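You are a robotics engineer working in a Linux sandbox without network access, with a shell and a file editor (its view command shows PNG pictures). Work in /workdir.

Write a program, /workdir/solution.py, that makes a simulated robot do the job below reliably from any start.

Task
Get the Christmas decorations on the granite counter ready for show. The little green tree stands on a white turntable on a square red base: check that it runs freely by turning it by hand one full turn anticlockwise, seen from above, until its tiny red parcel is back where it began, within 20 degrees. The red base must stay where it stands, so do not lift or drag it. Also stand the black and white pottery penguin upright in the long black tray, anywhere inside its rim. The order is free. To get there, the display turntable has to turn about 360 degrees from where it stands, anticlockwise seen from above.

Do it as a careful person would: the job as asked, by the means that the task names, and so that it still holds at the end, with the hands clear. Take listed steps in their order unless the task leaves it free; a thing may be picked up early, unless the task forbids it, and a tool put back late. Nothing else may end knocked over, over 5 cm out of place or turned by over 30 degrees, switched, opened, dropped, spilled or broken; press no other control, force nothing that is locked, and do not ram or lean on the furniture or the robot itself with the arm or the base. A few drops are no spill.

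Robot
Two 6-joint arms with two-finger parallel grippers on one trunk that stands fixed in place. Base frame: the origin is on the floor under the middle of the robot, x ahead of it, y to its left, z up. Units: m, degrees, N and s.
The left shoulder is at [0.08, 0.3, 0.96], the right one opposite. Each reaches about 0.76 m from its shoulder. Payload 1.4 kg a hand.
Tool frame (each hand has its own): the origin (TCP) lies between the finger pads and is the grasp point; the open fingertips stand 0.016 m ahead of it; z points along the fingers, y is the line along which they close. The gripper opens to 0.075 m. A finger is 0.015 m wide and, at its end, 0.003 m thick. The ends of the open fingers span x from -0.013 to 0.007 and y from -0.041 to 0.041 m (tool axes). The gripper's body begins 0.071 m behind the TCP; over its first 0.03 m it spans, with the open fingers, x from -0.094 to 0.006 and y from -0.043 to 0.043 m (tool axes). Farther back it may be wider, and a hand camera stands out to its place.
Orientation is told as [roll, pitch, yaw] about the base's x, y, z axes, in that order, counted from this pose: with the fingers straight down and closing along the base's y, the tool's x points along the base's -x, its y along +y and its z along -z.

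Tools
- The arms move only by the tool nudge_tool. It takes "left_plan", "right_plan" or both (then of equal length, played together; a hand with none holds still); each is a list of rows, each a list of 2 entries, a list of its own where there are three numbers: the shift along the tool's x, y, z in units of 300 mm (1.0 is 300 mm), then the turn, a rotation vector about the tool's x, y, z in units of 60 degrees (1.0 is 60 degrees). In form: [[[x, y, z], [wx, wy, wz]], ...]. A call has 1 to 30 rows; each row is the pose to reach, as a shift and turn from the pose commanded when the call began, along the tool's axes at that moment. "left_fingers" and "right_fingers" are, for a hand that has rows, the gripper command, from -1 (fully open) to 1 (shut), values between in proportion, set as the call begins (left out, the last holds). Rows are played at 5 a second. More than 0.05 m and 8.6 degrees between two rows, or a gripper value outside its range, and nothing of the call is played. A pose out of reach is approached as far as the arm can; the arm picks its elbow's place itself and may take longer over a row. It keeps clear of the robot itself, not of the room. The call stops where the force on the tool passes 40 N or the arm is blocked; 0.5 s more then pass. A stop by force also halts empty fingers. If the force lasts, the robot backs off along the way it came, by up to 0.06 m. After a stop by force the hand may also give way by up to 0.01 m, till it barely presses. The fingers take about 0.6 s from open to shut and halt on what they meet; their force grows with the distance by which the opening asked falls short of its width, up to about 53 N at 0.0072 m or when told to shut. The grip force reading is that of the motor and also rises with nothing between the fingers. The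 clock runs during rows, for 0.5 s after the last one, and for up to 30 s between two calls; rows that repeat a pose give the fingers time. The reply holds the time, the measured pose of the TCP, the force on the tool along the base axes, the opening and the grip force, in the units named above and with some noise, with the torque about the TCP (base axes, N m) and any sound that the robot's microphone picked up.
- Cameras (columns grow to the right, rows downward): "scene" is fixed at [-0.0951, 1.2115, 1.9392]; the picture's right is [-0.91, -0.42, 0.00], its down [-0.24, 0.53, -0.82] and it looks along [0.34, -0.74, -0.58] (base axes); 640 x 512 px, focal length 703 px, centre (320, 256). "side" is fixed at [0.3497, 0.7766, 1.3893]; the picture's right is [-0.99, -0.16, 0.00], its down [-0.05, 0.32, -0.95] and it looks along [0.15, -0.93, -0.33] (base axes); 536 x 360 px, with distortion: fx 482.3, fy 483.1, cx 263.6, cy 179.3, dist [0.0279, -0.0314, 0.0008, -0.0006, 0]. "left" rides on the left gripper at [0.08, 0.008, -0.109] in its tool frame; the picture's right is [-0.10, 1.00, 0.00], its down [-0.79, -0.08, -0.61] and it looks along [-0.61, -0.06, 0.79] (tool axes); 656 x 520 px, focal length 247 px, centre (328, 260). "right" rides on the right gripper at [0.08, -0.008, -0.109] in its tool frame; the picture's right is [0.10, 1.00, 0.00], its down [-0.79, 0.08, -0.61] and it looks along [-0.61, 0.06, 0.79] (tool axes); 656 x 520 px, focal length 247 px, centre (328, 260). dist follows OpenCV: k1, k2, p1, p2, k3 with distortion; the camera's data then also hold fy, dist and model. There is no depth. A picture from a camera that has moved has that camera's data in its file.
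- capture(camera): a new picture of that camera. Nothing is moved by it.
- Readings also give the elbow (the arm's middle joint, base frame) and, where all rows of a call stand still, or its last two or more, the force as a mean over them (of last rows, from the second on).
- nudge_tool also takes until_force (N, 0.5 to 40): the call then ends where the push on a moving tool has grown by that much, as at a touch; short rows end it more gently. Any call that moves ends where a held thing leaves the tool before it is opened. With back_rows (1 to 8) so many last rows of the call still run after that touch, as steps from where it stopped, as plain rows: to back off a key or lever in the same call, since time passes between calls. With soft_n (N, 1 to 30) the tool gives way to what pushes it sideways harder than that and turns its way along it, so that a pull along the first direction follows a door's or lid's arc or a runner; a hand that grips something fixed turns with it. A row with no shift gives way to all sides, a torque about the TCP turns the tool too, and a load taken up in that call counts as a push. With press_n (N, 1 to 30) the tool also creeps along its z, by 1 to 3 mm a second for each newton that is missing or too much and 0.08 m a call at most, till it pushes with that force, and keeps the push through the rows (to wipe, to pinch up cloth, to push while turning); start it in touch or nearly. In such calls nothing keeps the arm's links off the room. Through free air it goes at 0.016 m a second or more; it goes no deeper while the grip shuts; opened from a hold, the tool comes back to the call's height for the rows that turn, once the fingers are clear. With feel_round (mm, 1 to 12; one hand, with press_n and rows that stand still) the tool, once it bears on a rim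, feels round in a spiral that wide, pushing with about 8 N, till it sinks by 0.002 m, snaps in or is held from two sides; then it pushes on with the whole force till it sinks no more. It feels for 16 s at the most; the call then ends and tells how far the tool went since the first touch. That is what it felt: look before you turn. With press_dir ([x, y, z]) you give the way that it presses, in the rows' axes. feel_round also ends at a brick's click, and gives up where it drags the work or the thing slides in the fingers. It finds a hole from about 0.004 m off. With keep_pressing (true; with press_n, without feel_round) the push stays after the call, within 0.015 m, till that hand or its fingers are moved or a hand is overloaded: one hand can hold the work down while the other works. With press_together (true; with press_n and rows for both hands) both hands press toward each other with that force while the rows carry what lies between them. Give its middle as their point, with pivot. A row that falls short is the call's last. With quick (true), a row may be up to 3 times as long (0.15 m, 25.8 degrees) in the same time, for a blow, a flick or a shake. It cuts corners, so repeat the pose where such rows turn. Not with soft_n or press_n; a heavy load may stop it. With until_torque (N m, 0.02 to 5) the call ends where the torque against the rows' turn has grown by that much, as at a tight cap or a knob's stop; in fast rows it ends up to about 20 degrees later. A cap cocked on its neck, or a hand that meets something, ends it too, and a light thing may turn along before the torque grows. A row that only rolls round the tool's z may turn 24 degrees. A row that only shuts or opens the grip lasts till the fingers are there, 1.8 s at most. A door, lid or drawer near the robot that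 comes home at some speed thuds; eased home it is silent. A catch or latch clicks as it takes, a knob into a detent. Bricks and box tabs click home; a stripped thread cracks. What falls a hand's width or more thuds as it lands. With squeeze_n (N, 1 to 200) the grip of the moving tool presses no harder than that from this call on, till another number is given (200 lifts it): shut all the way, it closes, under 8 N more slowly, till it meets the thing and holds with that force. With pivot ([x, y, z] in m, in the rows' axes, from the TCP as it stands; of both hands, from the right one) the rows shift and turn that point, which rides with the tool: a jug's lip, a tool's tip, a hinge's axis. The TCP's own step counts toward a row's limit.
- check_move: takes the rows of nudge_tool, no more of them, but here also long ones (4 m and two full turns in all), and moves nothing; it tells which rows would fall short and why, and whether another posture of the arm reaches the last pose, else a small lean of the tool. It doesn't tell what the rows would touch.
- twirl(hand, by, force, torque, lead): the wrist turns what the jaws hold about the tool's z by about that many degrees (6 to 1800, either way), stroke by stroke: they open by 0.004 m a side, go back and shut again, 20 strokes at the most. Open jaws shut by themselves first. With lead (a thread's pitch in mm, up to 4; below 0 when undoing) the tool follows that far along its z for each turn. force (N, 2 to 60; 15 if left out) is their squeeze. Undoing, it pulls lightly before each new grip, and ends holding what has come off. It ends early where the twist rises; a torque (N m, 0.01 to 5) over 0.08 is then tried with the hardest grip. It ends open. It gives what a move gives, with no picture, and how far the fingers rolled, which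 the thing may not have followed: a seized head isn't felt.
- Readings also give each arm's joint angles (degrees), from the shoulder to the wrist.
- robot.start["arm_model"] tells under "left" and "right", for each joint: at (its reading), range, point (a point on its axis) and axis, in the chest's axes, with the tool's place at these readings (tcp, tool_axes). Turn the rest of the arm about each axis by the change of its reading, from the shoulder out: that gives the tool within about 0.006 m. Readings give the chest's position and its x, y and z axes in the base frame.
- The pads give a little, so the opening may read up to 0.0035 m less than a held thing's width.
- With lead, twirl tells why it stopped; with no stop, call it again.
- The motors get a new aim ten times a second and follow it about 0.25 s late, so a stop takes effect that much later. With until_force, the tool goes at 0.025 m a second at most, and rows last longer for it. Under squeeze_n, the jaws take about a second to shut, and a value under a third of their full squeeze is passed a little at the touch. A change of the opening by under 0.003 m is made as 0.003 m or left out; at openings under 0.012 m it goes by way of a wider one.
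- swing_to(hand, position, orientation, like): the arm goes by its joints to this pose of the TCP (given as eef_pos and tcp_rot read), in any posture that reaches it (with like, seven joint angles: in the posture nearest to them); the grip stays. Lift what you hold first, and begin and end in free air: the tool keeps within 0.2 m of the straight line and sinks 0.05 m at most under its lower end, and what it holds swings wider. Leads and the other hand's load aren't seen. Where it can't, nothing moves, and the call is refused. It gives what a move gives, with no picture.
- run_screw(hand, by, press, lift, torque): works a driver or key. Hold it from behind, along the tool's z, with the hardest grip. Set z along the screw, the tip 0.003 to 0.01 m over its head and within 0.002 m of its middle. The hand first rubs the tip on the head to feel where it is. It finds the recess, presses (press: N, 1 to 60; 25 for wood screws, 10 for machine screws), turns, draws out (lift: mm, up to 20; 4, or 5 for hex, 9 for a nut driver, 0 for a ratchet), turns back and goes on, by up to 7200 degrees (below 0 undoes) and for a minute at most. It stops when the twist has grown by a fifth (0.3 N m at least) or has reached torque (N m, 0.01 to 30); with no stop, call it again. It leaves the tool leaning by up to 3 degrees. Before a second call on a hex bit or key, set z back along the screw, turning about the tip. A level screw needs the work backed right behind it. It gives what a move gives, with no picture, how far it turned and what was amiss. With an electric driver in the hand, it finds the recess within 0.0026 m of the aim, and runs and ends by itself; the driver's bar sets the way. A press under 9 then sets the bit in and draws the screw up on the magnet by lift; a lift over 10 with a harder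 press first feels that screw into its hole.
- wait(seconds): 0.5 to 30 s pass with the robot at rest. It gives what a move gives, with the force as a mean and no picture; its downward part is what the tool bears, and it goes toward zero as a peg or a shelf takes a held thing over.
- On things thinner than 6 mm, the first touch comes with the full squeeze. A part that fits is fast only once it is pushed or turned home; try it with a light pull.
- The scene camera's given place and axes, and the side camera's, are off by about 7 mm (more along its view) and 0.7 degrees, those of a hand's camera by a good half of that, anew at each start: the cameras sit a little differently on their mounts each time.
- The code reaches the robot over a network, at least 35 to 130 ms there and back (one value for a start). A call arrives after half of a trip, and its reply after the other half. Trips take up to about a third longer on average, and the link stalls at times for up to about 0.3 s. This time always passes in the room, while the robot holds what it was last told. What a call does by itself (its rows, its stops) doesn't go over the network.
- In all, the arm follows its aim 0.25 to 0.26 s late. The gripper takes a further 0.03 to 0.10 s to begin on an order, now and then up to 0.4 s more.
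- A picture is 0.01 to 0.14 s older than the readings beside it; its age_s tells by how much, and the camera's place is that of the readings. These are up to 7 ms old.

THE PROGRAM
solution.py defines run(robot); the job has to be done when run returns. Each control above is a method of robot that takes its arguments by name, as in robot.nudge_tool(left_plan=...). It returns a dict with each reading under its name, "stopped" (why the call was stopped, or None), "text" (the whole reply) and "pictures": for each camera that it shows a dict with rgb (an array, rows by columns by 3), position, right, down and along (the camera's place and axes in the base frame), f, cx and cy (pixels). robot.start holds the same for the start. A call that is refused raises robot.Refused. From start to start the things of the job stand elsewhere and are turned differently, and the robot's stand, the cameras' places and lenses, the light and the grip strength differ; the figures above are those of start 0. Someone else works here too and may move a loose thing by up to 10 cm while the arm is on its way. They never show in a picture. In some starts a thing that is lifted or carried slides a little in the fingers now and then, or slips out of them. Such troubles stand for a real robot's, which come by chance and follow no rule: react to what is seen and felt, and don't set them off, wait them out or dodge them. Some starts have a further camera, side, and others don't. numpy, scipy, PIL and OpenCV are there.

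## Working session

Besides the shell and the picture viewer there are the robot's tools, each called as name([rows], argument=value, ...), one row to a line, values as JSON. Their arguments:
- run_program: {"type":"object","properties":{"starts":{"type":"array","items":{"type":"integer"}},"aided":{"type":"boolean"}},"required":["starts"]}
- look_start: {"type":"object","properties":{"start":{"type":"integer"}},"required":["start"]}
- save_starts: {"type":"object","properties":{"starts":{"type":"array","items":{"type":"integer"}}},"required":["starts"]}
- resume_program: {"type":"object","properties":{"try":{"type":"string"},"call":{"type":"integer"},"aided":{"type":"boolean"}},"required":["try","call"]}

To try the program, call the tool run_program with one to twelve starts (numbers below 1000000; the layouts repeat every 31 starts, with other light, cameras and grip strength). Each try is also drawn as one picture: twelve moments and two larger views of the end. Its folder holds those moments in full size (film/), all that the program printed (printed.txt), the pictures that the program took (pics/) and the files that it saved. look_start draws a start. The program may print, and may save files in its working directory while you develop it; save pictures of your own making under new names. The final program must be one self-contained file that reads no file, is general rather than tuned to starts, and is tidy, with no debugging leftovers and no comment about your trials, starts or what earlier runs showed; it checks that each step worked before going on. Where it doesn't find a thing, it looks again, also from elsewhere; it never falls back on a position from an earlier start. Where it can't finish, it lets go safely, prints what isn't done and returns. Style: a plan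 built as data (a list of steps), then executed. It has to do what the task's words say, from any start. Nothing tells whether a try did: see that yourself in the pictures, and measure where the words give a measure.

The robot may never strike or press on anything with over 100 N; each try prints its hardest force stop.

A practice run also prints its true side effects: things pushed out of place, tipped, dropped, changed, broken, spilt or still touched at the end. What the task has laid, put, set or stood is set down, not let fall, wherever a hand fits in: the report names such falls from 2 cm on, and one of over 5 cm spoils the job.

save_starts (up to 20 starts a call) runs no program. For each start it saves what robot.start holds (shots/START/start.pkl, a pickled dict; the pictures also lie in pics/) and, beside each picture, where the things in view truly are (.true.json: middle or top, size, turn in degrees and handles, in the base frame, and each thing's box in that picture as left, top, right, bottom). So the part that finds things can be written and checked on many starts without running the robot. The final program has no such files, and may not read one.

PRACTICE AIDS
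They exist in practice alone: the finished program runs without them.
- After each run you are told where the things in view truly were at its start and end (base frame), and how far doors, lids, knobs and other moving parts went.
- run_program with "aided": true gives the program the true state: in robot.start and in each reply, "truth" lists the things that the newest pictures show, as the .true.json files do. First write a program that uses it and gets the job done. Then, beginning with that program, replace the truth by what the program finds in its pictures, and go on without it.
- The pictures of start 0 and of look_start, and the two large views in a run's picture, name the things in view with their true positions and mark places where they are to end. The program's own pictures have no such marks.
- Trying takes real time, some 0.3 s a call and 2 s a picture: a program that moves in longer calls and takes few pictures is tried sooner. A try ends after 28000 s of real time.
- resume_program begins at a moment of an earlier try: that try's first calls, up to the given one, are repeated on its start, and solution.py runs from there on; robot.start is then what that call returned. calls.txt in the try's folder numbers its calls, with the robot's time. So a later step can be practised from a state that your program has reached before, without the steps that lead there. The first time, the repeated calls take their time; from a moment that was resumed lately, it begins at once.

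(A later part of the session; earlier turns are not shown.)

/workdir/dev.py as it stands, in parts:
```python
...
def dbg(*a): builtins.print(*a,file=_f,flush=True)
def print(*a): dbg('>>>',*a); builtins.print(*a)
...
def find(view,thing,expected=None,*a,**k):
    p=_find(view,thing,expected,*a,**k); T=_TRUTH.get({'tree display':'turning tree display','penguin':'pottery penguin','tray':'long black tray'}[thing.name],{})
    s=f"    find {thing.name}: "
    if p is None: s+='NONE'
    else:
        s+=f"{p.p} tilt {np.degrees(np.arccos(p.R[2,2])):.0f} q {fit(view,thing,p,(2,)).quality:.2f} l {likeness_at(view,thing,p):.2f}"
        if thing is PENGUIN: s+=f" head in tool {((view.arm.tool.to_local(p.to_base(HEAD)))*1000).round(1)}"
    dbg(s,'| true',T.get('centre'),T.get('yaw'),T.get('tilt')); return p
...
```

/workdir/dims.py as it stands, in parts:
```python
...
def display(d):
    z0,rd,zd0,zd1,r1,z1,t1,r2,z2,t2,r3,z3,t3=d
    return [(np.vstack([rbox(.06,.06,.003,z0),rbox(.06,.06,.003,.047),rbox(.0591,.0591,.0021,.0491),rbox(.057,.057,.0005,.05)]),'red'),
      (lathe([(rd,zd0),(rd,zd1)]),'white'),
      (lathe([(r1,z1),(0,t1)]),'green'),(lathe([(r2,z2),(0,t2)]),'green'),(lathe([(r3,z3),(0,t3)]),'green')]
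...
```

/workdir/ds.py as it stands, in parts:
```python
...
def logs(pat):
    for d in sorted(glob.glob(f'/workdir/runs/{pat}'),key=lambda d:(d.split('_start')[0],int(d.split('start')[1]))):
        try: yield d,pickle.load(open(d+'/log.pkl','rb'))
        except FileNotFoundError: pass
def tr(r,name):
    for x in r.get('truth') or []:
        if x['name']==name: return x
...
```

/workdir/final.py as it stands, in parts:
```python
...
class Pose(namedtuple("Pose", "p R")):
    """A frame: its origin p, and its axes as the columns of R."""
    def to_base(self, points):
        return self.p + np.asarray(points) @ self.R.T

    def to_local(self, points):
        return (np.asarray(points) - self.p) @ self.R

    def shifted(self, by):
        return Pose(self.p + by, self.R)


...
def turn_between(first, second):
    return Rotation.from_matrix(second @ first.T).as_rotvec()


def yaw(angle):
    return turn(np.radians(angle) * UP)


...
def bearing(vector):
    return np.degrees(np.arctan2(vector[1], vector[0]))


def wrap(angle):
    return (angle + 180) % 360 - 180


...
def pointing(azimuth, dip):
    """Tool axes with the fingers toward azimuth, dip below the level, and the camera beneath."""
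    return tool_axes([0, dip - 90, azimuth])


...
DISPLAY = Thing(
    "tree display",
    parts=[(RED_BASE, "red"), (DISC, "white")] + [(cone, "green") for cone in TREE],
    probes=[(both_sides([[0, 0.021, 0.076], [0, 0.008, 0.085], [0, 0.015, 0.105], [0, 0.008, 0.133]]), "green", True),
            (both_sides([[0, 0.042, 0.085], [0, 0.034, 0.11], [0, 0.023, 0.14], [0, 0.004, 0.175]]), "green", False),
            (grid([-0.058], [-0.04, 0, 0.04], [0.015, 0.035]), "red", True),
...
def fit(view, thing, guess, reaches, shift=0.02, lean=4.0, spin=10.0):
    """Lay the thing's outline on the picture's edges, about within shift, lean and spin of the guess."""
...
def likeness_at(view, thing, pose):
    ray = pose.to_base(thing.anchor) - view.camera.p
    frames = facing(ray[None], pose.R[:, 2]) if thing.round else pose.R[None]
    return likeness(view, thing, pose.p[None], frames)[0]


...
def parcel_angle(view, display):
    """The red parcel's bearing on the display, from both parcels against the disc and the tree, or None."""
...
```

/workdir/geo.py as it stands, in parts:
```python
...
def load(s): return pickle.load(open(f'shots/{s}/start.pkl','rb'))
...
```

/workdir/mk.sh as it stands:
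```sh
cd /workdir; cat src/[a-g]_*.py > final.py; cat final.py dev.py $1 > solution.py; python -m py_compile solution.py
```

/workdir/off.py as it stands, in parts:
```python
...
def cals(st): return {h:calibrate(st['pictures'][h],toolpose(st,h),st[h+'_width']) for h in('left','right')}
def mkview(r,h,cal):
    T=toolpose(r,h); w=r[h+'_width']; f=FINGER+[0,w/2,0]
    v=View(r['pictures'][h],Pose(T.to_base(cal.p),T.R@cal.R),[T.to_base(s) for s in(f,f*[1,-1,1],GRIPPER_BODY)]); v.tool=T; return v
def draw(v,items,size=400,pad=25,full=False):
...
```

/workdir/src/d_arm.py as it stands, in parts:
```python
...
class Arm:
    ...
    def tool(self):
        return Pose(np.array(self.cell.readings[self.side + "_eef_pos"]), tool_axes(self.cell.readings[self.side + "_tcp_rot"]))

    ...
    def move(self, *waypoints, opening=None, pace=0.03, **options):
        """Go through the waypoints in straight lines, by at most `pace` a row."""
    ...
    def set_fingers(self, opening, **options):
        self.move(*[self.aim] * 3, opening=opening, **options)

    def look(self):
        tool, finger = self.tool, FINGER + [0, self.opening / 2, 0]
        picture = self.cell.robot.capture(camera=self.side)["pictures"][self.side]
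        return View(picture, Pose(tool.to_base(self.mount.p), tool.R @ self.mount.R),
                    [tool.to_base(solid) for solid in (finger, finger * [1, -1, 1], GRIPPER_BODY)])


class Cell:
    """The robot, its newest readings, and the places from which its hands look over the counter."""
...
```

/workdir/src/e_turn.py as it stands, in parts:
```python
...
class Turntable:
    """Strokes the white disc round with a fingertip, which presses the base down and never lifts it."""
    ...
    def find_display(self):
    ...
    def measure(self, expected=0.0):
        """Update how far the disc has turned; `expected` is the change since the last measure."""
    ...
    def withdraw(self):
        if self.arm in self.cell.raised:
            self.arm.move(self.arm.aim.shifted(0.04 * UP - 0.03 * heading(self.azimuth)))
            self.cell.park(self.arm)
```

View /workdir/pics/a.png

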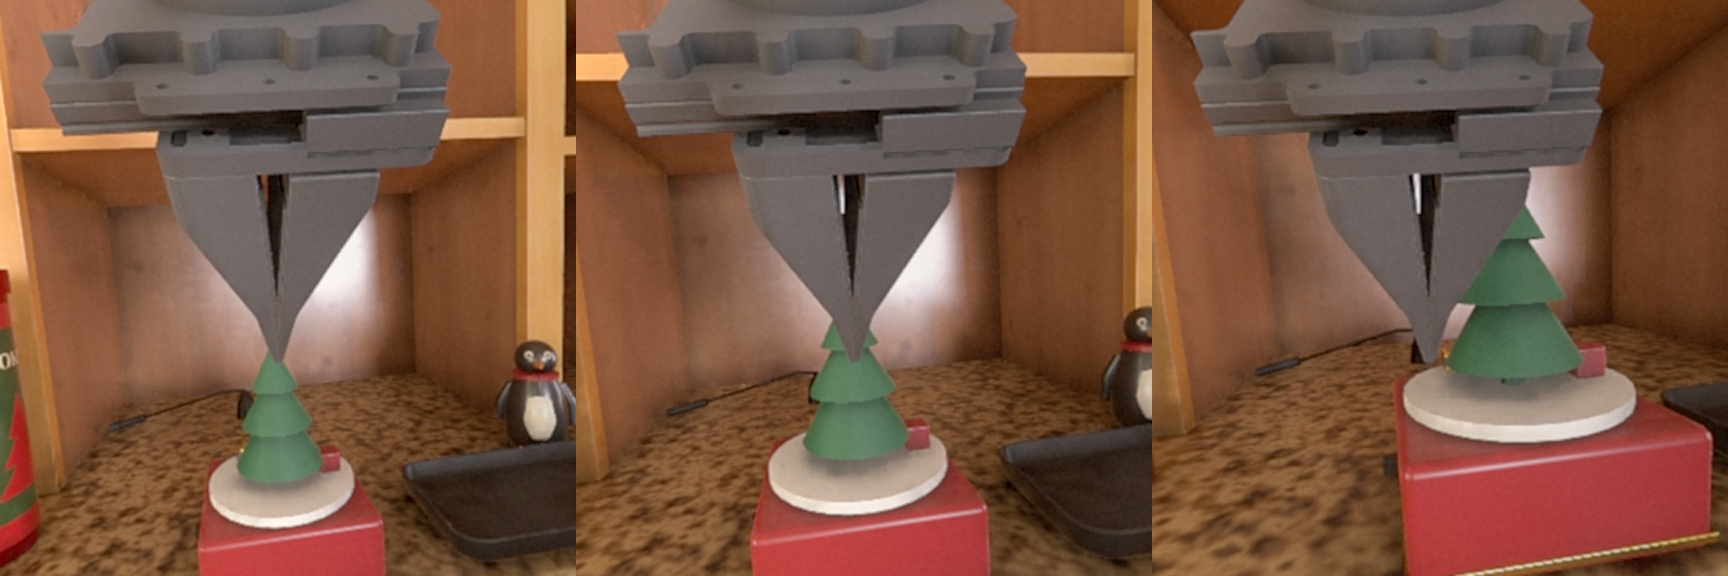

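```bash
cd /workdir && cat > x1.py <<'EOF'


def _tt(arm,tt,tag=''):
    v=arm.look(); d=find(v,DISPLAY,tt.display)
    T=_TRUTH.get('turning tree display',{})
    c=tt.display.to_local(arm.tool.p)
    dbg(f"   == {tag} TRUE turn {_TRUTH['display turntable']['now']} base {T.get('centre')} {T.get('yaw')} {T.get('tilt')} tcp in display {(c*1000).round(1)}", '' if d is None else f"seen tree in tool {(arm.tool.to_local(d.to_base([0,0,.1]))*1000).round(1)}")
    return d
def _run(robot):
    cell=Cell(robot); tt=Turntable(cell); tt.find_display(); tt.measure(); arm=tt.arm
    def P(az,dip,h,back=0):
        R=tt.display.R@pointing(tt.azimuth+az-bearing(tt.display.R[:,0]),dip)
        return Pose(tt.display.to_base([0,0,h])-R@[-.002,0,.003+back],R)
    for h,dip,sq,A in ((.102,25,10,35),(.102,25,20,45),(.13,35,10,45)):
        dbg('======',h,dip,sq,A)
        arm.move(P(-A,dip,h+.01,.08),opening=.075); tt.look()
        arm.move(P(-A,dip,h,.045).shifted(-arm.lag),pace=.012); tt.look()
        arm.move(P(-A,dip,h).shifted(-arm.lag),pace=.012); _tt(arm,tt,'around')
        lag=arm.aim.p-P(-A,dip,h).p
        arm.set_fingers(0,squeeze_n=sq); _tt(arm,tt,'shut')
        for a,b in zip(np.linspace(-A,A,4),np.linspace(-A,A,4)[1:]):
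            arm.move(*[P(x,dip,h).shifted(lag*[0,0,1]) for x in np.linspace(a,b,7)[1:]]); _tt(arm,tt,f'az {b}')
        arm.set_fingers(.075); _tt(arm,tt,'open')
        arm.move(P(A,dip,h+.01,.08),P(0,dip,h+.01,.08)); _tt(arm,tt,'back')
    tt.withdraw()
EOF
sh mk.sh x1.py
```

```text
(no output)
```

run_program(starts=[1], aided=true)

```text
start 1: the program ran to its end; ended at 79 s after 63 calls; force stops 0; side effects: none; picture: runs/007_start1/film.png
truly, at the start (base frame, m): display turntable middle [0.55, 0.269, 1.014], turned to 0.0 degrees (shut 0.0, open 360.0); pottery penguin middle [0.648, -0.027, 0.994], turned -120.0 degrees; black tray top [0.55, -0.045, 0.938], turned -90.0 degrees; left stocking holder middle [0.245, -0.49, 0.893], turned -90.0 degrees; turning tree display middle [0.55, 0.27, 0.959], turned -90.0 degrees; long black tray middle [0.55, -0.045, 0.945], turned -90.0 degrees; tall cookie tin middle [0.6, 0.515, 1.048], turned -90.0 degrees; left christmas stocking middle [0.212, -0.488, 0.558], its own corners [[0.249, -0.392, 0.457], [0.196, -0.53, 0.342], [0.167, -0.602, 0.735], [0.212, -0.488, 0.821]], 20% lying open; near cupboard left door middle [0.493, 0.448, 0.509], turned to 0.0 degrees (shut 0.0, open 88.0)
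truly, at the end (base frame, m): display turntable middle [0.549, 0.269, 1.014], turned to 247.1 degrees (shut 0.0, open 360.0); pottery penguin middle [0.648, -0.027, 0.994], turned -120.0 degrees; black tray top [0.55, -0.045, 0.938], turned -90.0 degrees; turning tree display middle [0.55, 0.269, 0.959], turned -90.0 degrees; left stocking holder middle [0.245, -0.49, 0.893], turned -90.0 degrees; turning display switch middle [0.545, 0.332, 0.958], slid to 0.0 (shut 0.0, open 0.01); long black tray middle [0.55, -0.045, 0.945], turned -90.0 degrees; tall cookie tin middle [0.6, 0.515, 1.048], turned -90.0 degrees; left christmas stocking middle [0.212, -0.488, 0.558], its own corners [[0.249, -0.392, 0.457], [0.196, -0.53, 0.342], [0.167, -0.602, 0.735], [0.212, -0.488, 0.821]], 20% lying open; cookie tin lid middle [0.6, 0.515, 1.155], turned -90.0 degrees
truly, parts that move: display turntable turns from 0 (shut) to 360 (open) degrees: 0 at the start, 0 to 247.1 on the way, 247.1 at the end; near cupboard left door turns from 0 (shut) to 88 (open) degrees: 0 at the start, 0 to 0 on the way, 0 at the end; turning display switch slides from 0 (shut) to 10 (open) mm: 0 at the start, 0 to 0 on the way, 0 at the end
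```

```bash
cd /workdir && grep -v "find tree" runs/007_start1/out.txt | cut -c1-200
```

```text
#1 t=1.8 find_display/seek/bring l at [0.3101 0.2712 0.9974] dip 81 az -3 lag [ 0.1  1.2 -2.6] [-0.4  0.8 -0.1] F [-1.0, 1.5, -2.3] w 0.0 g 40.6 el 102.9 
#2 t=3.8 find_display/seek/bring l at [0.3779 0.2403 1.1458] dip 46 az -5 lag [-2.1  0.3 -4.2] [-0.2  1.  -0.1] F [1.4, 0.1, 1.1] w 0.0 g 40.8 el 83.1 
#4 t=5.6 find_display/bring l at [0.4017 0.2811 1.1232] dip 45 az -3 lag [-1.8 -1.   1.5] [ 0.2 -0.1 -0. ] F [0.8, 0.3, 4.3] w 0.0 g 40.4 el 89.7 
#6 t=7.2 measure l at [0.452  0.2783 1.0825] dip 45 az -3 lag [-2.5  0.1  5. ] [ 0.1 -0.6  0.1] F [0.0, -1.3, 1.7] w 0.0 g 40.9 el 92.7 
    TURNED 0.0 true 0.0 depth 0.017
====== 0.102 25 10 35
#8 t=9.8  l at [0.4875 0.3188 1.0735] dip 26 az -38 lag [-3.  -1.1 -1.9] [-0.2  0.8  0.4] F [-2.5, -2.9, -2.3] w 0.075 g 0.1 el 99.2 
#10 t=11.7  l at [0.5166 0.2999 1.0509] dip 26 az -39 lag [-3.9  0.3 -0.9] [-0.2  0.4 -0.3] F [-4.0, -0.9, -1.6] w 0.075 g 0.0 el 98.6 
#12 t=13.7  l at [0.5494 0.2703 1.0317] dip 26 az -39 lag [-3.9 -0.2 -0. ] [-0.1  0.3 -0.3] F [-4.6, -0.8, -0.9] w 0.075 g 0.0 el 96.8 
   == around TRUE turn 0.0 base [0.55, 0.27, 0.959] -90.0 0 tcp in display [ -2.9   1.7 102.3] seen tree in tool [-0.3  0.7  4.1]
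#14 t=16.7  l at [0.5524 0.2703 1.0342] dip 26 az -39 lag [-0.9 -0.2  2.5] [ 0.1 -0.2 -0.2] F [-3.0, -1.5, 0.5] w 0.0532 g 12.4 el 96.3 
   == shut TRUE turn 0.9 base [0.55, 0.271, 0.959] -90.0 0 tcp in display [  0.1   1.6 104.9] seen tree in tool [ 3.1 -0.1  2.5]
#16 t=18.9  l at [0.5524 0.27   1.0346] dip 26 az -16 lag [3.6 0.4 2.8] [-0.1 -0.6 -0.5] F [2.3, 1.1, 1.2] w 0.0532 g 12.2 el 106.6 
   == az -11.666666666666668 TRUE turn 23.7 base [0.55, 0.271, 0.959] -90.0 0 tcp in display [  0.1   1.3 105.3] seen tree in tool [ 3.  -0.1  2.7]
#18 t=21.1  l at [0.5498 0.2689 1.035 ] dip 25 az 8 lag [1.1 0.8 3.2] [-0.  -1.  -0.4] F [-2.5, 0.7, -0.5] w 0.0532 g 13.0 el 107.6 
   == az 11.666666666666664 TRUE turn 47.5 base [0.549, 0.27, 0.959] -90.0 0 tcp in display [ -2.5   0.2 105.6] seen tree in tool [2.9 0.1 2.9]
#20 t=23.4  l at [0.5497 0.2686 1.0358] dip 26 az 32 lag [0.5 1.8 4. ] [-0.  -0.8 -0.2] F [-2.7, 1.4, -0.2] w 0.0532 g 11.8 el 96.9 
   == az 35.0 TRUE turn 71.1 base [0.549, 0.27, 0.959] -90.0 0 tcp in display [ -2.7  -0.1 106.4] seen tree in tool [ 3.2 -0.   2.3]
#22 t=25.2  l at [0.5498 0.2688 1.0359] dip 26 az 32 lag [0.6 2.  4.1] [-0.  -0.8 -0.2] F [-2.0, 1.1, -1.3] w 0.075 g 0.0 el 96.9 
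   == open TRUE turn 71.1 base [0.549, 0.27, 0.959] -90.0 0 tcp in display [ -2.6   0.1 106.5] seen tree in tool [3.1 0.2 2.5]
#24 t=28.0  l at [0.4784 0.2715 1.0749] dip 27 az -3 lag [ 1.  -1.5 -1.5] [-0.1  0.4  0.1] F [3.1, -1.6, 2.0] w 0.075 g 0.1 el 113.5 
   == back TRUE turn 71.1 base [0.549, 0.27, 0.959] -90.0 0 tcp in display [-74.9   3.2 143.8] seen tree in tool [ 7.7  5.1 84.6]
====== 0.102 25 20 45
#26 t=30.7  l at [0.5013 0.324  1.076 ] dip 26 az -48 lag [-1.2 -1.5  0.5] [ 0.  -0.2  0.1] F [-3.6, -2.7, -2.3] w 0.075 g 0.0 el 84.6 
#28 t=32.5  l at [0.5206 0.3054 1.0563] dip 25 az -49 lag [-0.9 -0.   6.9] [ 0.1 -1.  -0.3] F [-0.2, 0.5, 1.6] w 0.075 g 0.1 el 87.7 
#30 t=34.5  l at [0.5479 0.2738 1.0308] dip 25 az -49 lag [-0.6  2.5  7. ] [ 0.2 -0.9 -0.2] F [0.8, 1.1, 1.5] w 0.075 g 0.0 el 89.9 
   == around TRUE turn 71.1 base [0.549, 0.27, 0.959] -90.0 0 tcp in display [ -2.1   5.2 101.6] seen tree in tool [-1.7 -1.   5.4]
#32 t=37.8  l at [0.548  0.2734 1.0286] dip 25 az -49 lag [-0.5  2.1  4.8] [-0.1 -0.6 -0.1] F [-1.8, 0.4, 1.3] w 0.0531 g 15.7 el 90.4 
   == shut TRUE turn 70.9 base [0.549, 0.27, 0.959] -90.0 0 tcp in display [-1.9  4.8 99.4] seen tree in tool [-3.2  0.1  4.3]
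#34 t=40.5  l at [0.5482 0.2707 1.0291] dip 26 az -19 lag [1.6 1.  5.3] [-0.  -0.6 -0.6] F [-2.3, 0.9, 1.3] w 0.0531 g 15.8 el 107.5 
   == az -15.0 TRUE turn 99.0 base [0.55, 0.269, 0.959] -90.0 0 tcp in display [-1.7  2.1 99.9] seen tree in tool [-1.4 -2.2  0.2]
#36 t=43.2  l at [0.5474 0.2673 1.0299] dip 26 az 11 lag [ 0.9 -0.6  6.1] [-0.  -1.1 -0.5] F [-4.7, 1.4, -0.2] w 0.0531 g 16.1 el 108.0 
   == az 15.0 TRUE turn 128.9 base [0.55, 0.269, 0.959] -89.0 0 tcp in display [ -2.5  -1.3 100.7] seen tree in tool [-3.5  0.1  4.9]
#38 t=46.1  l at [0.548  0.2659 1.0315] dip 26 az 42 lag [ 0.7 -0.3  7.7] [ 0.1 -0.9 -0.5] F [-8.3, 4.3, 0.0] w 0.0531 g 16.0 el 89.3 
   == az 45.0 TRUE turn 158.9 base [0.55, 0.269, 0.959] -89.0 0 tcp in display [ -2.   -2.7 102.3] seen tree in tool [-3.   0.   4.6]
#40 t=48.4  l at [0.5478 0.2665 1.0321] dip 26 az 42 lag [0.5 0.3 8.3] [ 0.1 -0.9 -0.4] F [-0.2, -0.8, -0.4] w 0.075 g 0.1 el 89.3 
   == open TRUE turn 158.8 base [0.55, 0.269, 0.959] -89.0 0 tcp in display [ -2.2  -2.1 102.9] seen tree in tool [-3.  -0.   4.5]
#42 t=51.7  l at [0.4768 0.2718 1.0754] dip 27 az -3 lag [ 1.5 -1.1 -1.1] [-0.   0.4  0.6] F [2.8, -0.5, 1.2] w 0.075 g 0.0 el 113.4 
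   == back TRUE turn 158.8 base [0.55, 0.269, 0.959] -89.0 0 tcp in display [-74.4   2.9 144.2] seen tree in tool [ 6.3  3.5 87.8]
====== 0.13 35 10 45
#44 t=54.3  l at [0.5051 0.3198 1.1187] dip 36 az -49 lag [-1.1 -0.6  2.5] [ 0.4 -0.   0.2] F [-5.3, -2.6, -2.0] w 0.075 g 0.0 el 53.7 
#46 t=56.1  l at [0.5258 0.3015 1.0802] dip 36 az -50 lag [ 1.5  0.6 -2.9] [-0.2  0.6 -0.3] F [4.6, 2.1, 1.3] w 0.075 g 0.1 el 63.5 
#48 t=58.0  l at [0.5449 0.2699 1.0694] dip 35 az -49 lag [-1.8  0.2  6.5] [-0.1 -0.8 -0.3] F [0.0, 1.3, 2.5] w 0.075 g 0.0 el 67.0 
   == around TRUE turn 158.8 base [0.55, 0.269, 0.959] -89.0 0 tcp in display [ -6.    2.3 139.4] seen tree in tool [28.7  3.1 26.9]
#50 t=62.4  l at [0.5477 0.2715 1.0633] dip 36 az -48 lag [1.  1.8 0.4] [ 0.2 -0.4  0.2] F [-3.1, -0.7, 0.1] w 0.0352 g 11.4 el 67.4 
   == shut TRUE turn 157.7 base [0.55, 0.269, 0.959] -90.0 0 tcp in display [ -3.    3.9 133.4] seen tree in tool [23.7 -0.2 23.2]
#52 t=64.7  l at [0.5473 0.2695 1.0636] dip 37 az -19 lag [0.  0.7 0.7] [-0.2  0.2 -0.2] F [3.8, 0.4, 3.2] w 0.0352 g 10.8 el 85.3 
   == az -15.0 TRUE turn 187.1 base [0.55, 0.269, 0.959] -90.0 0 tcp in display [ -3.5   1.9 133.7] seen tree in tool [23.4  0.  23.3]
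#54 t=66.9  l at [0.5467 0.2675 1.0641] dip 36 az 12 lag [-0.5  0.6  1.2] [-0.4 -0.4 -0.2] F [-4.1, 1.0, -3.0] w 0.0352 g 10.8 el 85.9 
   == az 15.0 TRUE turn 217.0 base [0.55, 0.269, 0.959] -90.0 0 tcp in display [ -4.1  -0.1 134.2] seen tree in tool [23.5  0.2 23.4]
#56 t=69.1  l at [0.5475 0.2654 1.0658] dip 36 az 42 lag [-0.5  0.1  2.9] [-0.4 -0.6 -0.2] F [-4.7, 2.4, 0.0] w 0.0352 g 10.7 el 65.5 
   == az 45.0 TRUE turn 247.1 base [0.55, 0.269, 0.959] -90.0 0 tcp in display [ -3.4  -2.2 135.9] seen tree in tool [23.5  0.2 23.6]
#58 t=72.0  l at [0.5474 0.2662 1.0658] dip 36 az 42 lag [-0.6  0.9  2.9] [-0.4 -0.6 -0.1] F [0.4, 0.3, -0.3] w 0.075 g 0.1 el 65.5 
   == open TRUE turn 247.1 base [0.55, 0.269, 0.959] -90.0 0 tcp in display [ -3.5  -1.4 135.9] seen tree in tool [23.5  0.3 23.5]
#60 t=75.3  l at [0.484  0.2708 1.1147] dip 37 az -3 lag [ 0.8 -0.6 -3. ] [0.1 0.6 0.1] F [4.8, -0.4, 3.2] w 0.075 g 0.0 el 87.7 
   == back TRUE turn 247.1 base [0.55, 0.269, 0.959] -90.0 0 tcp in display [-68.1   4.4 183. ] seen tree in tool [ 27.1   4.  103.6]
#62 t=76.7 withdraw l at [0.4566 0.2726 1.1515] dip 37 az -3 lag [ 3.3 -0.4 -6.2] [ 0.1  0.4 -0. ] F [0.1, 0.5, -2.0] w 0.075 g 0.1 el 81.8 
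#63 t=79.4 withdraw/park l at [0.3127 0.2695 1.0033] dip 79 az -0 lag [ 2.7 -0.5  3.3] [-0.1 -1.   0.1] F [-0.6, -0.4, 2.4] w 0.075 g 0.0 el 102.4 
```

View /workdir/runs/007_start1/film.png

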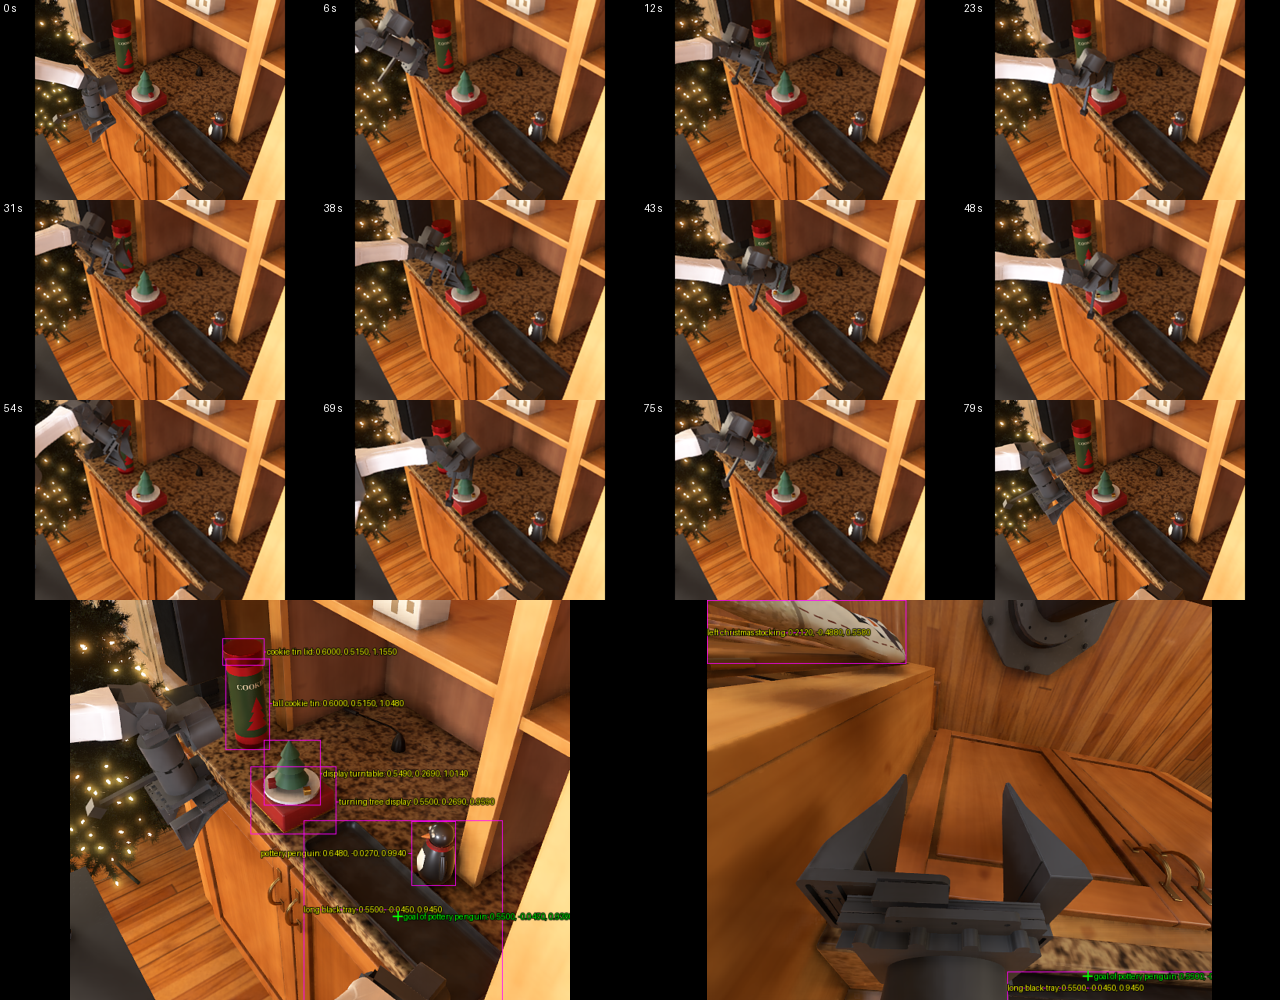

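```bash
cd /workdir && cat ds.py; cat > t4.py <<'EOF'
from off import *
dd,L=list(logs('007_*'))[0]
st=pickle.load(open(dd+'/start.pkl','rb')); cal=cals(st); d=None; ims=[]
for e in L:
    v=mkview(e[2],'left',cal['left']); d2=find(v,DISPLAY,d)
    if d2 is None: print('none'); continue
    d=Pose(d2.p,d2.R@yaw(-90*round(bearing(d2.R[:,0])/90))); a=parcel_angle(v,d); T=tr(e[2],'display turntable')['now']
    print(e[3],T,a and round(wrap(a+90-T),1),round(likeness_at(v,DISPLAY,d),2),round(fit(v,DISPLAY,d,(2,)).quality,2),d.p,np.degrees(turn_between(np.eye(3),d.R)).round(1))
    ims.append(draw(v,[(DISPLAY,d)],size=330))
ims=ims[3:27]
cv2.imwrite('pics/a.png',np.vstack([np.hstack(ims[i:i+6]) for i in range(0,24,6)])[...,::-1])
EOF
python t4.py
```

```text
import pickle,glob,numpy as np,cv2
def logs(pat):
    for d in sorted(glob.glob(f'/workdir/runs/{pat}'),key=lambda d:(d.split('_start')[0],int(d.split('start')[1]))):
        try: yield d,pickle.load(open(d+'/log.pkl','rb'))
        except FileNotFoundError: pass
def tr(r,name):
    for x in r.get('truth') or []:
        if x['name']==name: return x
def sheet(ims,out,cols=4,size=None):
    h=max(i.shape[0] for i in ims);w=max(i.shape[1] for i in ims)
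    W=np.zeros((h*((len(ims)+cols-1)//cols),w*cols,3),np.uint8)
    for k,i in enumerate(ims): W[(k//cols)*h:(k//cols)*h+i.shape[0],(k%cols)*w:(k%cols)*w+i.shape[1]]=i
    cv2.imwrite(out,W[...,::-1])
3 0.0 3.1 1.0 0.97 [0.5492 0.2736 0.9292] [-0.2 -0.1  0.7]
5 0.0 1.6 0.9 0.99 [0.5489 0.273  0.929 ] [-0.   0.5  0.8]
7 0.0 1.9 0.7 0.98 [0.5496 0.2722 0.93  ] [-0.3  0.3  0.6]
9 0.0 -1.3 0.5 0.94 [0.5495 0.2705 0.9288] [-0.3  1.4  0.9]
11 0.0 -2.6 0.5 0.9 [0.5498 0.2681 0.9294] [-0.3  1.4  0.5]
13 0.0 None 0.37 0.78 [0.5505 0.268  0.9302] [-0.3  1.3  0.6]
15 0.9 -2.4 0.38 0.78 [0.5506 0.2692 0.9303] [-0.2  1.4  0.6]
17 23.7 -0.4 0.59 0.79 [0.5521 0.2689 0.9307] [-0.4  0.8  0.6]
19 47.5 -1.6 0.56 0.82 [0.5504 0.2684 0.9311] [-0.5  0.4  0.7]
21 71.1 -0.5 0.38 0.83 [0.5499 0.2683 0.9319] [-0.4  0.3  0.3]
23 71.1 -1.6 0.42 0.82 [0.55   0.2687 0.932 ] [-0.4  0.3  0.3]
25 71.1 -4.0 0.93 0.96 [0.5491 0.2717 0.9299] [-0.4  0.9  0.5]
27 71.1 -1.4 0.53 0.99 [0.5464 0.2706 0.9287] [-0.1  1.7  0.4]
29 71.1 -1.3 0.6 0.93 [0.5471 0.2683 0.9292] [-0.2  1.6 -0.1]
31 71.1 None 0.54 0.84 [0.5481 0.2686 0.9301] [-0.2  1.6 -0.1]
33 70.9 None 0.46 0.81 [0.5488 0.2692 0.9297] [-0.2  1.6 -0.2]
35 99.0 0.9 0.48 0.82 [0.5519 0.2683 0.9301] [-0.4  0.8  1.1]
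37 128.9 0.2 0.56 0.75 [0.5526 0.2678 0.9309] [-0.4  0.3  1.7]
39 158.9 0.2 0.47 0.85 [0.5517 0.2693 0.9323] [-0.1  0.2  1.3]
41 158.8 0.2 0.49 0.85 [0.5515 0.2698 0.9329] [-0.1  0.2  1.4]
43 158.8 -0.7 1.0 0.97 [0.5509 0.271  0.9299] [-0.4  0.8  1.6]
45 158.8 -0.4 0.67 0.98 [0.5461 0.2698 0.9291] [-0.1  1.5  1.4]
47 158.8 -0.1 0.63 0.96 [0.5471 0.2677 0.9299] [0.  1.6 1. ]
49 158.8 0.2 0.6 0.96 [0.5478 0.2676 0.9304] [-0.1  1.5  0.8]
51 157.7 0.4 0.48 0.96 [0.548  0.2673 0.9306] [-0.1  1.5  0.7]
53 187.1 0.3 0.48 0.92 [0.5501 0.2675 0.9309] [-0.1  0.9  1.3]
55 217.0 -0.2 0.48 0.96 [0.5507 0.2681 0.9313] [-0.3  0.5  1.5]
57 247.1 0.3 0.48 0.96 [0.5504 0.2691 0.9329] [-0.1  0.4  0.8]
59 247.1 0.4 0.54 0.97 [0.5503 0.2699 0.933 ] [-0.1  0.4  0.8]
61 247.1 -0.6 0.73 0.94 [0.5491 0.2709 0.9305] [-0.3  0.7  1.2]
```

View /workdir/pics/a.png

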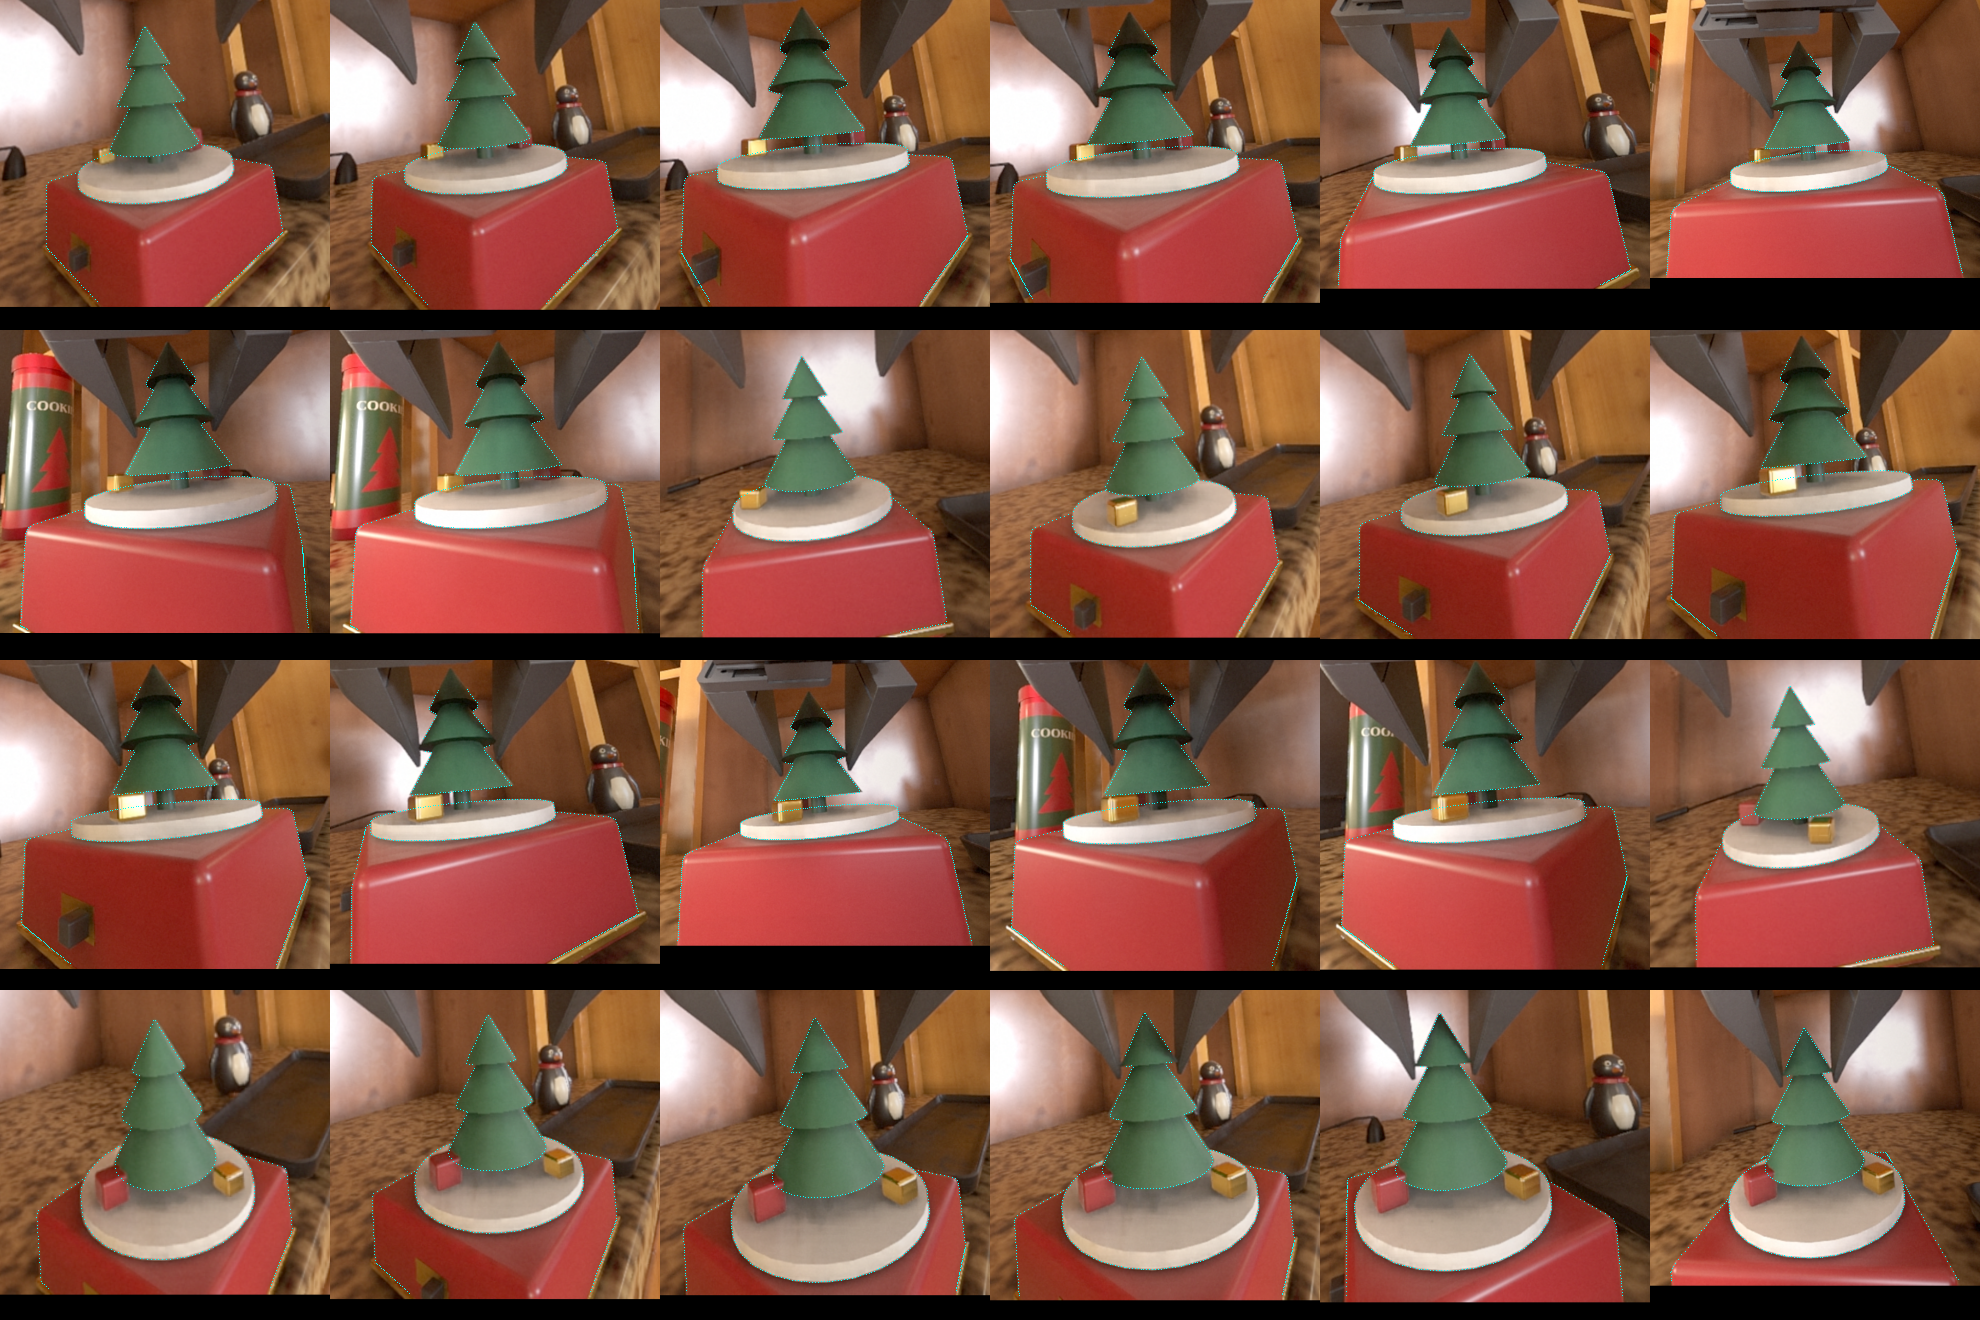

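```bash
cd /workdir && grep -n -A60 "survey" runs/006_start11/out.txt | cut -c1-230 | head -70
```

```text
899:#508 t=697.6 survey/seek/bring r at [ 0.3097 -0.2098  0.9968] dip 81 az -0 lag [-0.3  0.2 -3.2] [ 0.   0.8 -0.1] F [-0.3, -0.2, -2.4] w 0.0 g 39.0 el 100.2 
900:#509 t=699.8 survey/seek/bring r at [ 0.3791 -0.1704  1.1469] dip 46 az 12 lag [-0.9 -0.4 -3.1] [-0.2  0.8 -0.2] F [-2.1, -2.0, -3.8] w 0.0 g 39.3 el 79.1 
901-    find penguin: [ 0.6793 -0.152   0.9281] tilt 1 q 0.88 l 0.83 head in tool [-132.8  -41.9  292.7] | true [0.673, -0.154, 0.994] -163.0 0
902-    find tray: [ 0.5564 -0.2459  0.933 ] tilt 2 q 0.85 l 0.73 | true [0.55, -0.245, 0.945] -90.0 0
903-    find tree display: [0.5468 0.069  0.9247] tilt 1 q 0.97 l 0.67 | true [0.55, 0.07, 0.959] -90.0 0
904:#511 t=704.9 survey/bring r at [ 0.3968 -0.2198  1.1519] dip 45 az 6 lag [ 0.3 -0.3 -1.7] [-0.2  0.1 -0.3] F [-1.9, 0.4, -3.3] w 0.0 g 39.7 el 78.2 
905-    find penguin: [ 0.6793 -0.1549  0.9246] tilt 2 q 0.91 l 0.85 head in tool [-117.8   35.   294.9] | true [0.673, -0.154, 0.994] -163.0 0
906-    find tray: [ 0.5546 -0.2479  0.931 ] tilt 2 q 0.85 l 0.80 | true [0.55, -0.245, 0.945] -90.0 0
907-#513 t=709.3 reach r at [ 0.5868 -0.1609  1.0975] dip 31 az 4 lag [-2.9 -3.1 -0.5] [0.  0.7 0.2] F [-4.7, -1.8, -3.7] w 0.0519 g 0.1 el 69.9 
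908-    find penguin: [ 0.6711 -0.1573  0.9317] tilt 3 q 0.64 l 0.59 head in tool [ 10.1   0.5 109. ] | true [0.673, -0.154, 0.994] -163.0 0
909-#515 t=711.3 reach r at [ 0.6157 -0.1552  1.0665] dip 30 az 3 lag [-3.1 -0.  -0.4] [-0.   0.4 -0. ] F [-6.6, -0.7, -1.7] w 0.0519 g 0.0 el 68.5 
910-    find penguin: [ 0.6721 -0.1602  0.9319] tilt 3 q 0.62 l 0.54 head in tool [-2.1 -5.7 69.1] | true [0.673, -0.154, 0.994] -163.0 0
911-#517 t=712.8 reach r at [ 0.6376 -0.1604  1.0549] dip 30 az 3 lag [-4.4 -0.9  0.6] [-0.1  0.3 -0.1] F [-5.6, -1.8, -1.8] w 0.0519 g 0.0 el 64.0 
912-    find penguin: [ 0.675  -0.1601  0.9324] tilt 2 q 0.65 l 0.65 head in tool [-1.7  1.1 44.4] | true [0.673, -0.154, 0.994] -163.0 0
913-#519 t=714.8 reach r at [ 0.6761 -0.1545  1.0386] dip 29 az 3 lag [-1.8  1.8  4.6] [ 0.3 -0.7 -0.1] F [-7.5, -2.6, -1.1] w 0.0519 g 0.0 el 51.8 
914-    find penguin: [ 0.6747 -0.1597  0.9334] tilt 2 q 0.45 l 0.46 head in tool [ 4.  -1.6  0.5] | true [0.673, -0.152, 0.994] -166.0 0
915-#521 t=716.0 reach r at [ 0.6776 -0.154   1.0372] dip 28 az 4 lag [4.2 4.2 6.3] [ 0.6 -1.6  0. ] F [8.8, 3.3, 3.4] w 0.0519 g 0.0 el 53.8 
916-    find penguin: [ 0.6739 -0.1597  0.9334] tilt 2 q 0.48 l 0.44 head in tool [ 3.1 -1.6 -1.1] | true [0.673, -0.152, 0.994] -166.0 0
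917-#523 t=717.1 reach r at [ 0.6737 -0.1549  1.0377] dip 28 az 4 lag [5.7 5.2 8.4] [ 0.8 -2.1  0.1] F [7.2, 3.7, 2.8] w 0.0519 g 0.2 el 57.3 
918-    find penguin: [ 0.6734 -0.1598  0.9341] tilt 2 q 0.52 l 0.55 head in tool [ 2.8 -1.7 -0.8] | true [0.671, -0.153, 0.995] -165.0 2
919-#525 t=719.5 grip r at [ 0.6747 -0.1535  1.0397] dip 27 az 4 lag [ 6.7  6.6 10.4] [ 1.4 -2.5  0.2] F [2.7, 0.9, 0.8] w 0.0415 g 20.9 el 57.4 
920-    find penguin: [ 0.6729 -0.1601  0.9344] tilt 4 q 0.54 l 0.43 head in tool [ 4.8  0.1 -0.8] | true [0.672, -0.15, 0.996] -159.0 2
921-#527 t=721.2 lift r at [ 0.6613 -0.1599  1.0491] dip 33 az 3 lag [ -6.7   0.2 -16.2] [-0.6  3.1  0.3] F [-6.4, -0.9, -6.1] w 0.0415 g 20.9 el 46.9 
922-    find penguin: [ 0.6507 -0.17    0.9444] tilt 8 q 0.55 l 0.40 head in tool [4.3 0.6 0.8] | true [0.654, -0.159, 1.004] -159.0 6
923-#529 t=722.8 lift r at [ 0.6614 -0.16    1.077 ] dip 33 az 3 lag [ -6.6   0.1 -14.3] [-0.6  2.9  0.3] F [0.8, 0.0, -1.2] w 0.0415 g 20.5 el 32.2 
924-    find penguin: [ 0.6519 -0.1701  0.9723] tilt 8 q 0.56 l 0.39 head in tool [4.3 1.  0.7] | true [0.654, -0.159, 1.032] -159.0 5
925-#531 t=725.1 carry r at [ 0.5615 -0.1536  1.069 ] dip 34 az 3 lag [ -3.8  -1.5 -22.3] [-1.4  4.1  0.3] F [4.2, 1.5, -0.2] w 0.0415 g 21.2 el 78.4 
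926-    find penguin: [ 0.5476 -0.1665  0.9646] tilt 10 q 0.56 l 0.49 head in tool [5.  1.3 0.4] | true [0.554, -0.155, 1.025] -159.0 7
927-#533 t=726.9 set_down r at [ 0.5614 -0.1538  1.0456] dip 34 az 3 lag [ -3.9  -1.7 -19.5] [-1.3  3.6  0.2] F [8.9, 3.6, 2.8] w 0.0415 g 20.8 el 85.2 
928-#534 t=727.9 set_down r at [ 0.5625 -0.1531  1.045 ] dip 33 az 3 lag [ -2.8  -1.  -15.1] [-0.9  2.8  0.4] F [5.4, 1.7, 0.6] w 0.0415 g 21.0 el 86.2 
929-#535 t=728.9 set_down r at [ 0.5639 -0.1525  1.0446] dip 32 az 3 lag [ -1.4  -0.4 -10.5] [-0.7  2.   0.3] F [5.8, 1.6, 0.6] w 0.0415 g 20.7 el 87.2 
930-#536 t=729.9 set_down r at [ 0.5612 -0.1536  1.045 ] dip 33 az 3 lag [ -4.1  -1.5 -20.1] [-1.   3.   0.3] F [-2.5, -1.4, -5.7] w 0.0415 g 20.5 el 86.3 
931-    find penguin: [ 0.5489 -0.1654  0.9403] tilt 9 q 0.56 l 0.49 head in tool [4.9 0.9 0.5] | true [0.555, -0.155, 1.001] -159.0 6
932-#538 t=731.6 let_go r at [ 0.5641 -0.1531  1.0513] dip 32 az 3 lag [ -1.2  -1.  -13.8] [-0.8  1.8  0. ] F [0.8, -0.1, -1.7] w 0.0751 g 0.1 el 85.8 
933-#539 t=733.6 let_go r at [ 0.5086 -0.1557  1.109 ] dip 30 az 3 lag [ 3.8  0.  -1.1] [-0.1 -0.4 -0. ] F [3.2, 0.2, 1.5] w 0.0751 g 0.1 el 88.9 
934-#540 t=735.8 check/seek/bring r at [ 0.3812 -0.1715  1.1474] dip 45 az 12 lag [ 1.2 -1.5 -2.6] [-0.1  0.3 -0.4] F [3.2, 1.8, 4.4] w 0.0351 g 0.0 el 79.3 
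935-    find penguin: [ 0.5613 -0.1573  0.9306] tilt 1 q 0.67 l 0.86 head in tool [-46.5 -23.6 208.1] | true [0.552, -0.159, 0.998] -158.0 0
936-    find tray: [ 0.556  -0.2463  0.9329] tilt 2 q 0.82 l 0.67 | true [0.55, -0.245, 0.945] -90.0 0
937->>> The penguin stands in the tray, 0 mm from its middle line.
938-#542 t=739.6 withdraw/let_go r at [ 0.3809 -0.171   1.1475] dip 45 az 12 lag [ 0.9 -1.  -2.5] [-0.1  0.3 -0.1] F [1.3, 0.0, -0.4] w 0.0748 g 0.0 el 79.3 
939-#543 t=741.6 withdraw/let_go r at [ 0.3318 -0.1805  1.2096] dip 45 az 12 lag [ 0.2 -0.2  0.1] [ 0.1 -0.4  0.2] F [-0.7, -1.6, -2.3] w 0.0748 g 0.1 el 61.4 
940-#544 t=744.4 withdraw/park r at [ 0.3138 -0.2094  1.0039] dip 79 az 0 lag [3.8 0.6 3.9] [ 0.  -1.   0.1] F [-1.3, -0.2, 0.8] w 0.0748 g 0.1 el 99.2 
```

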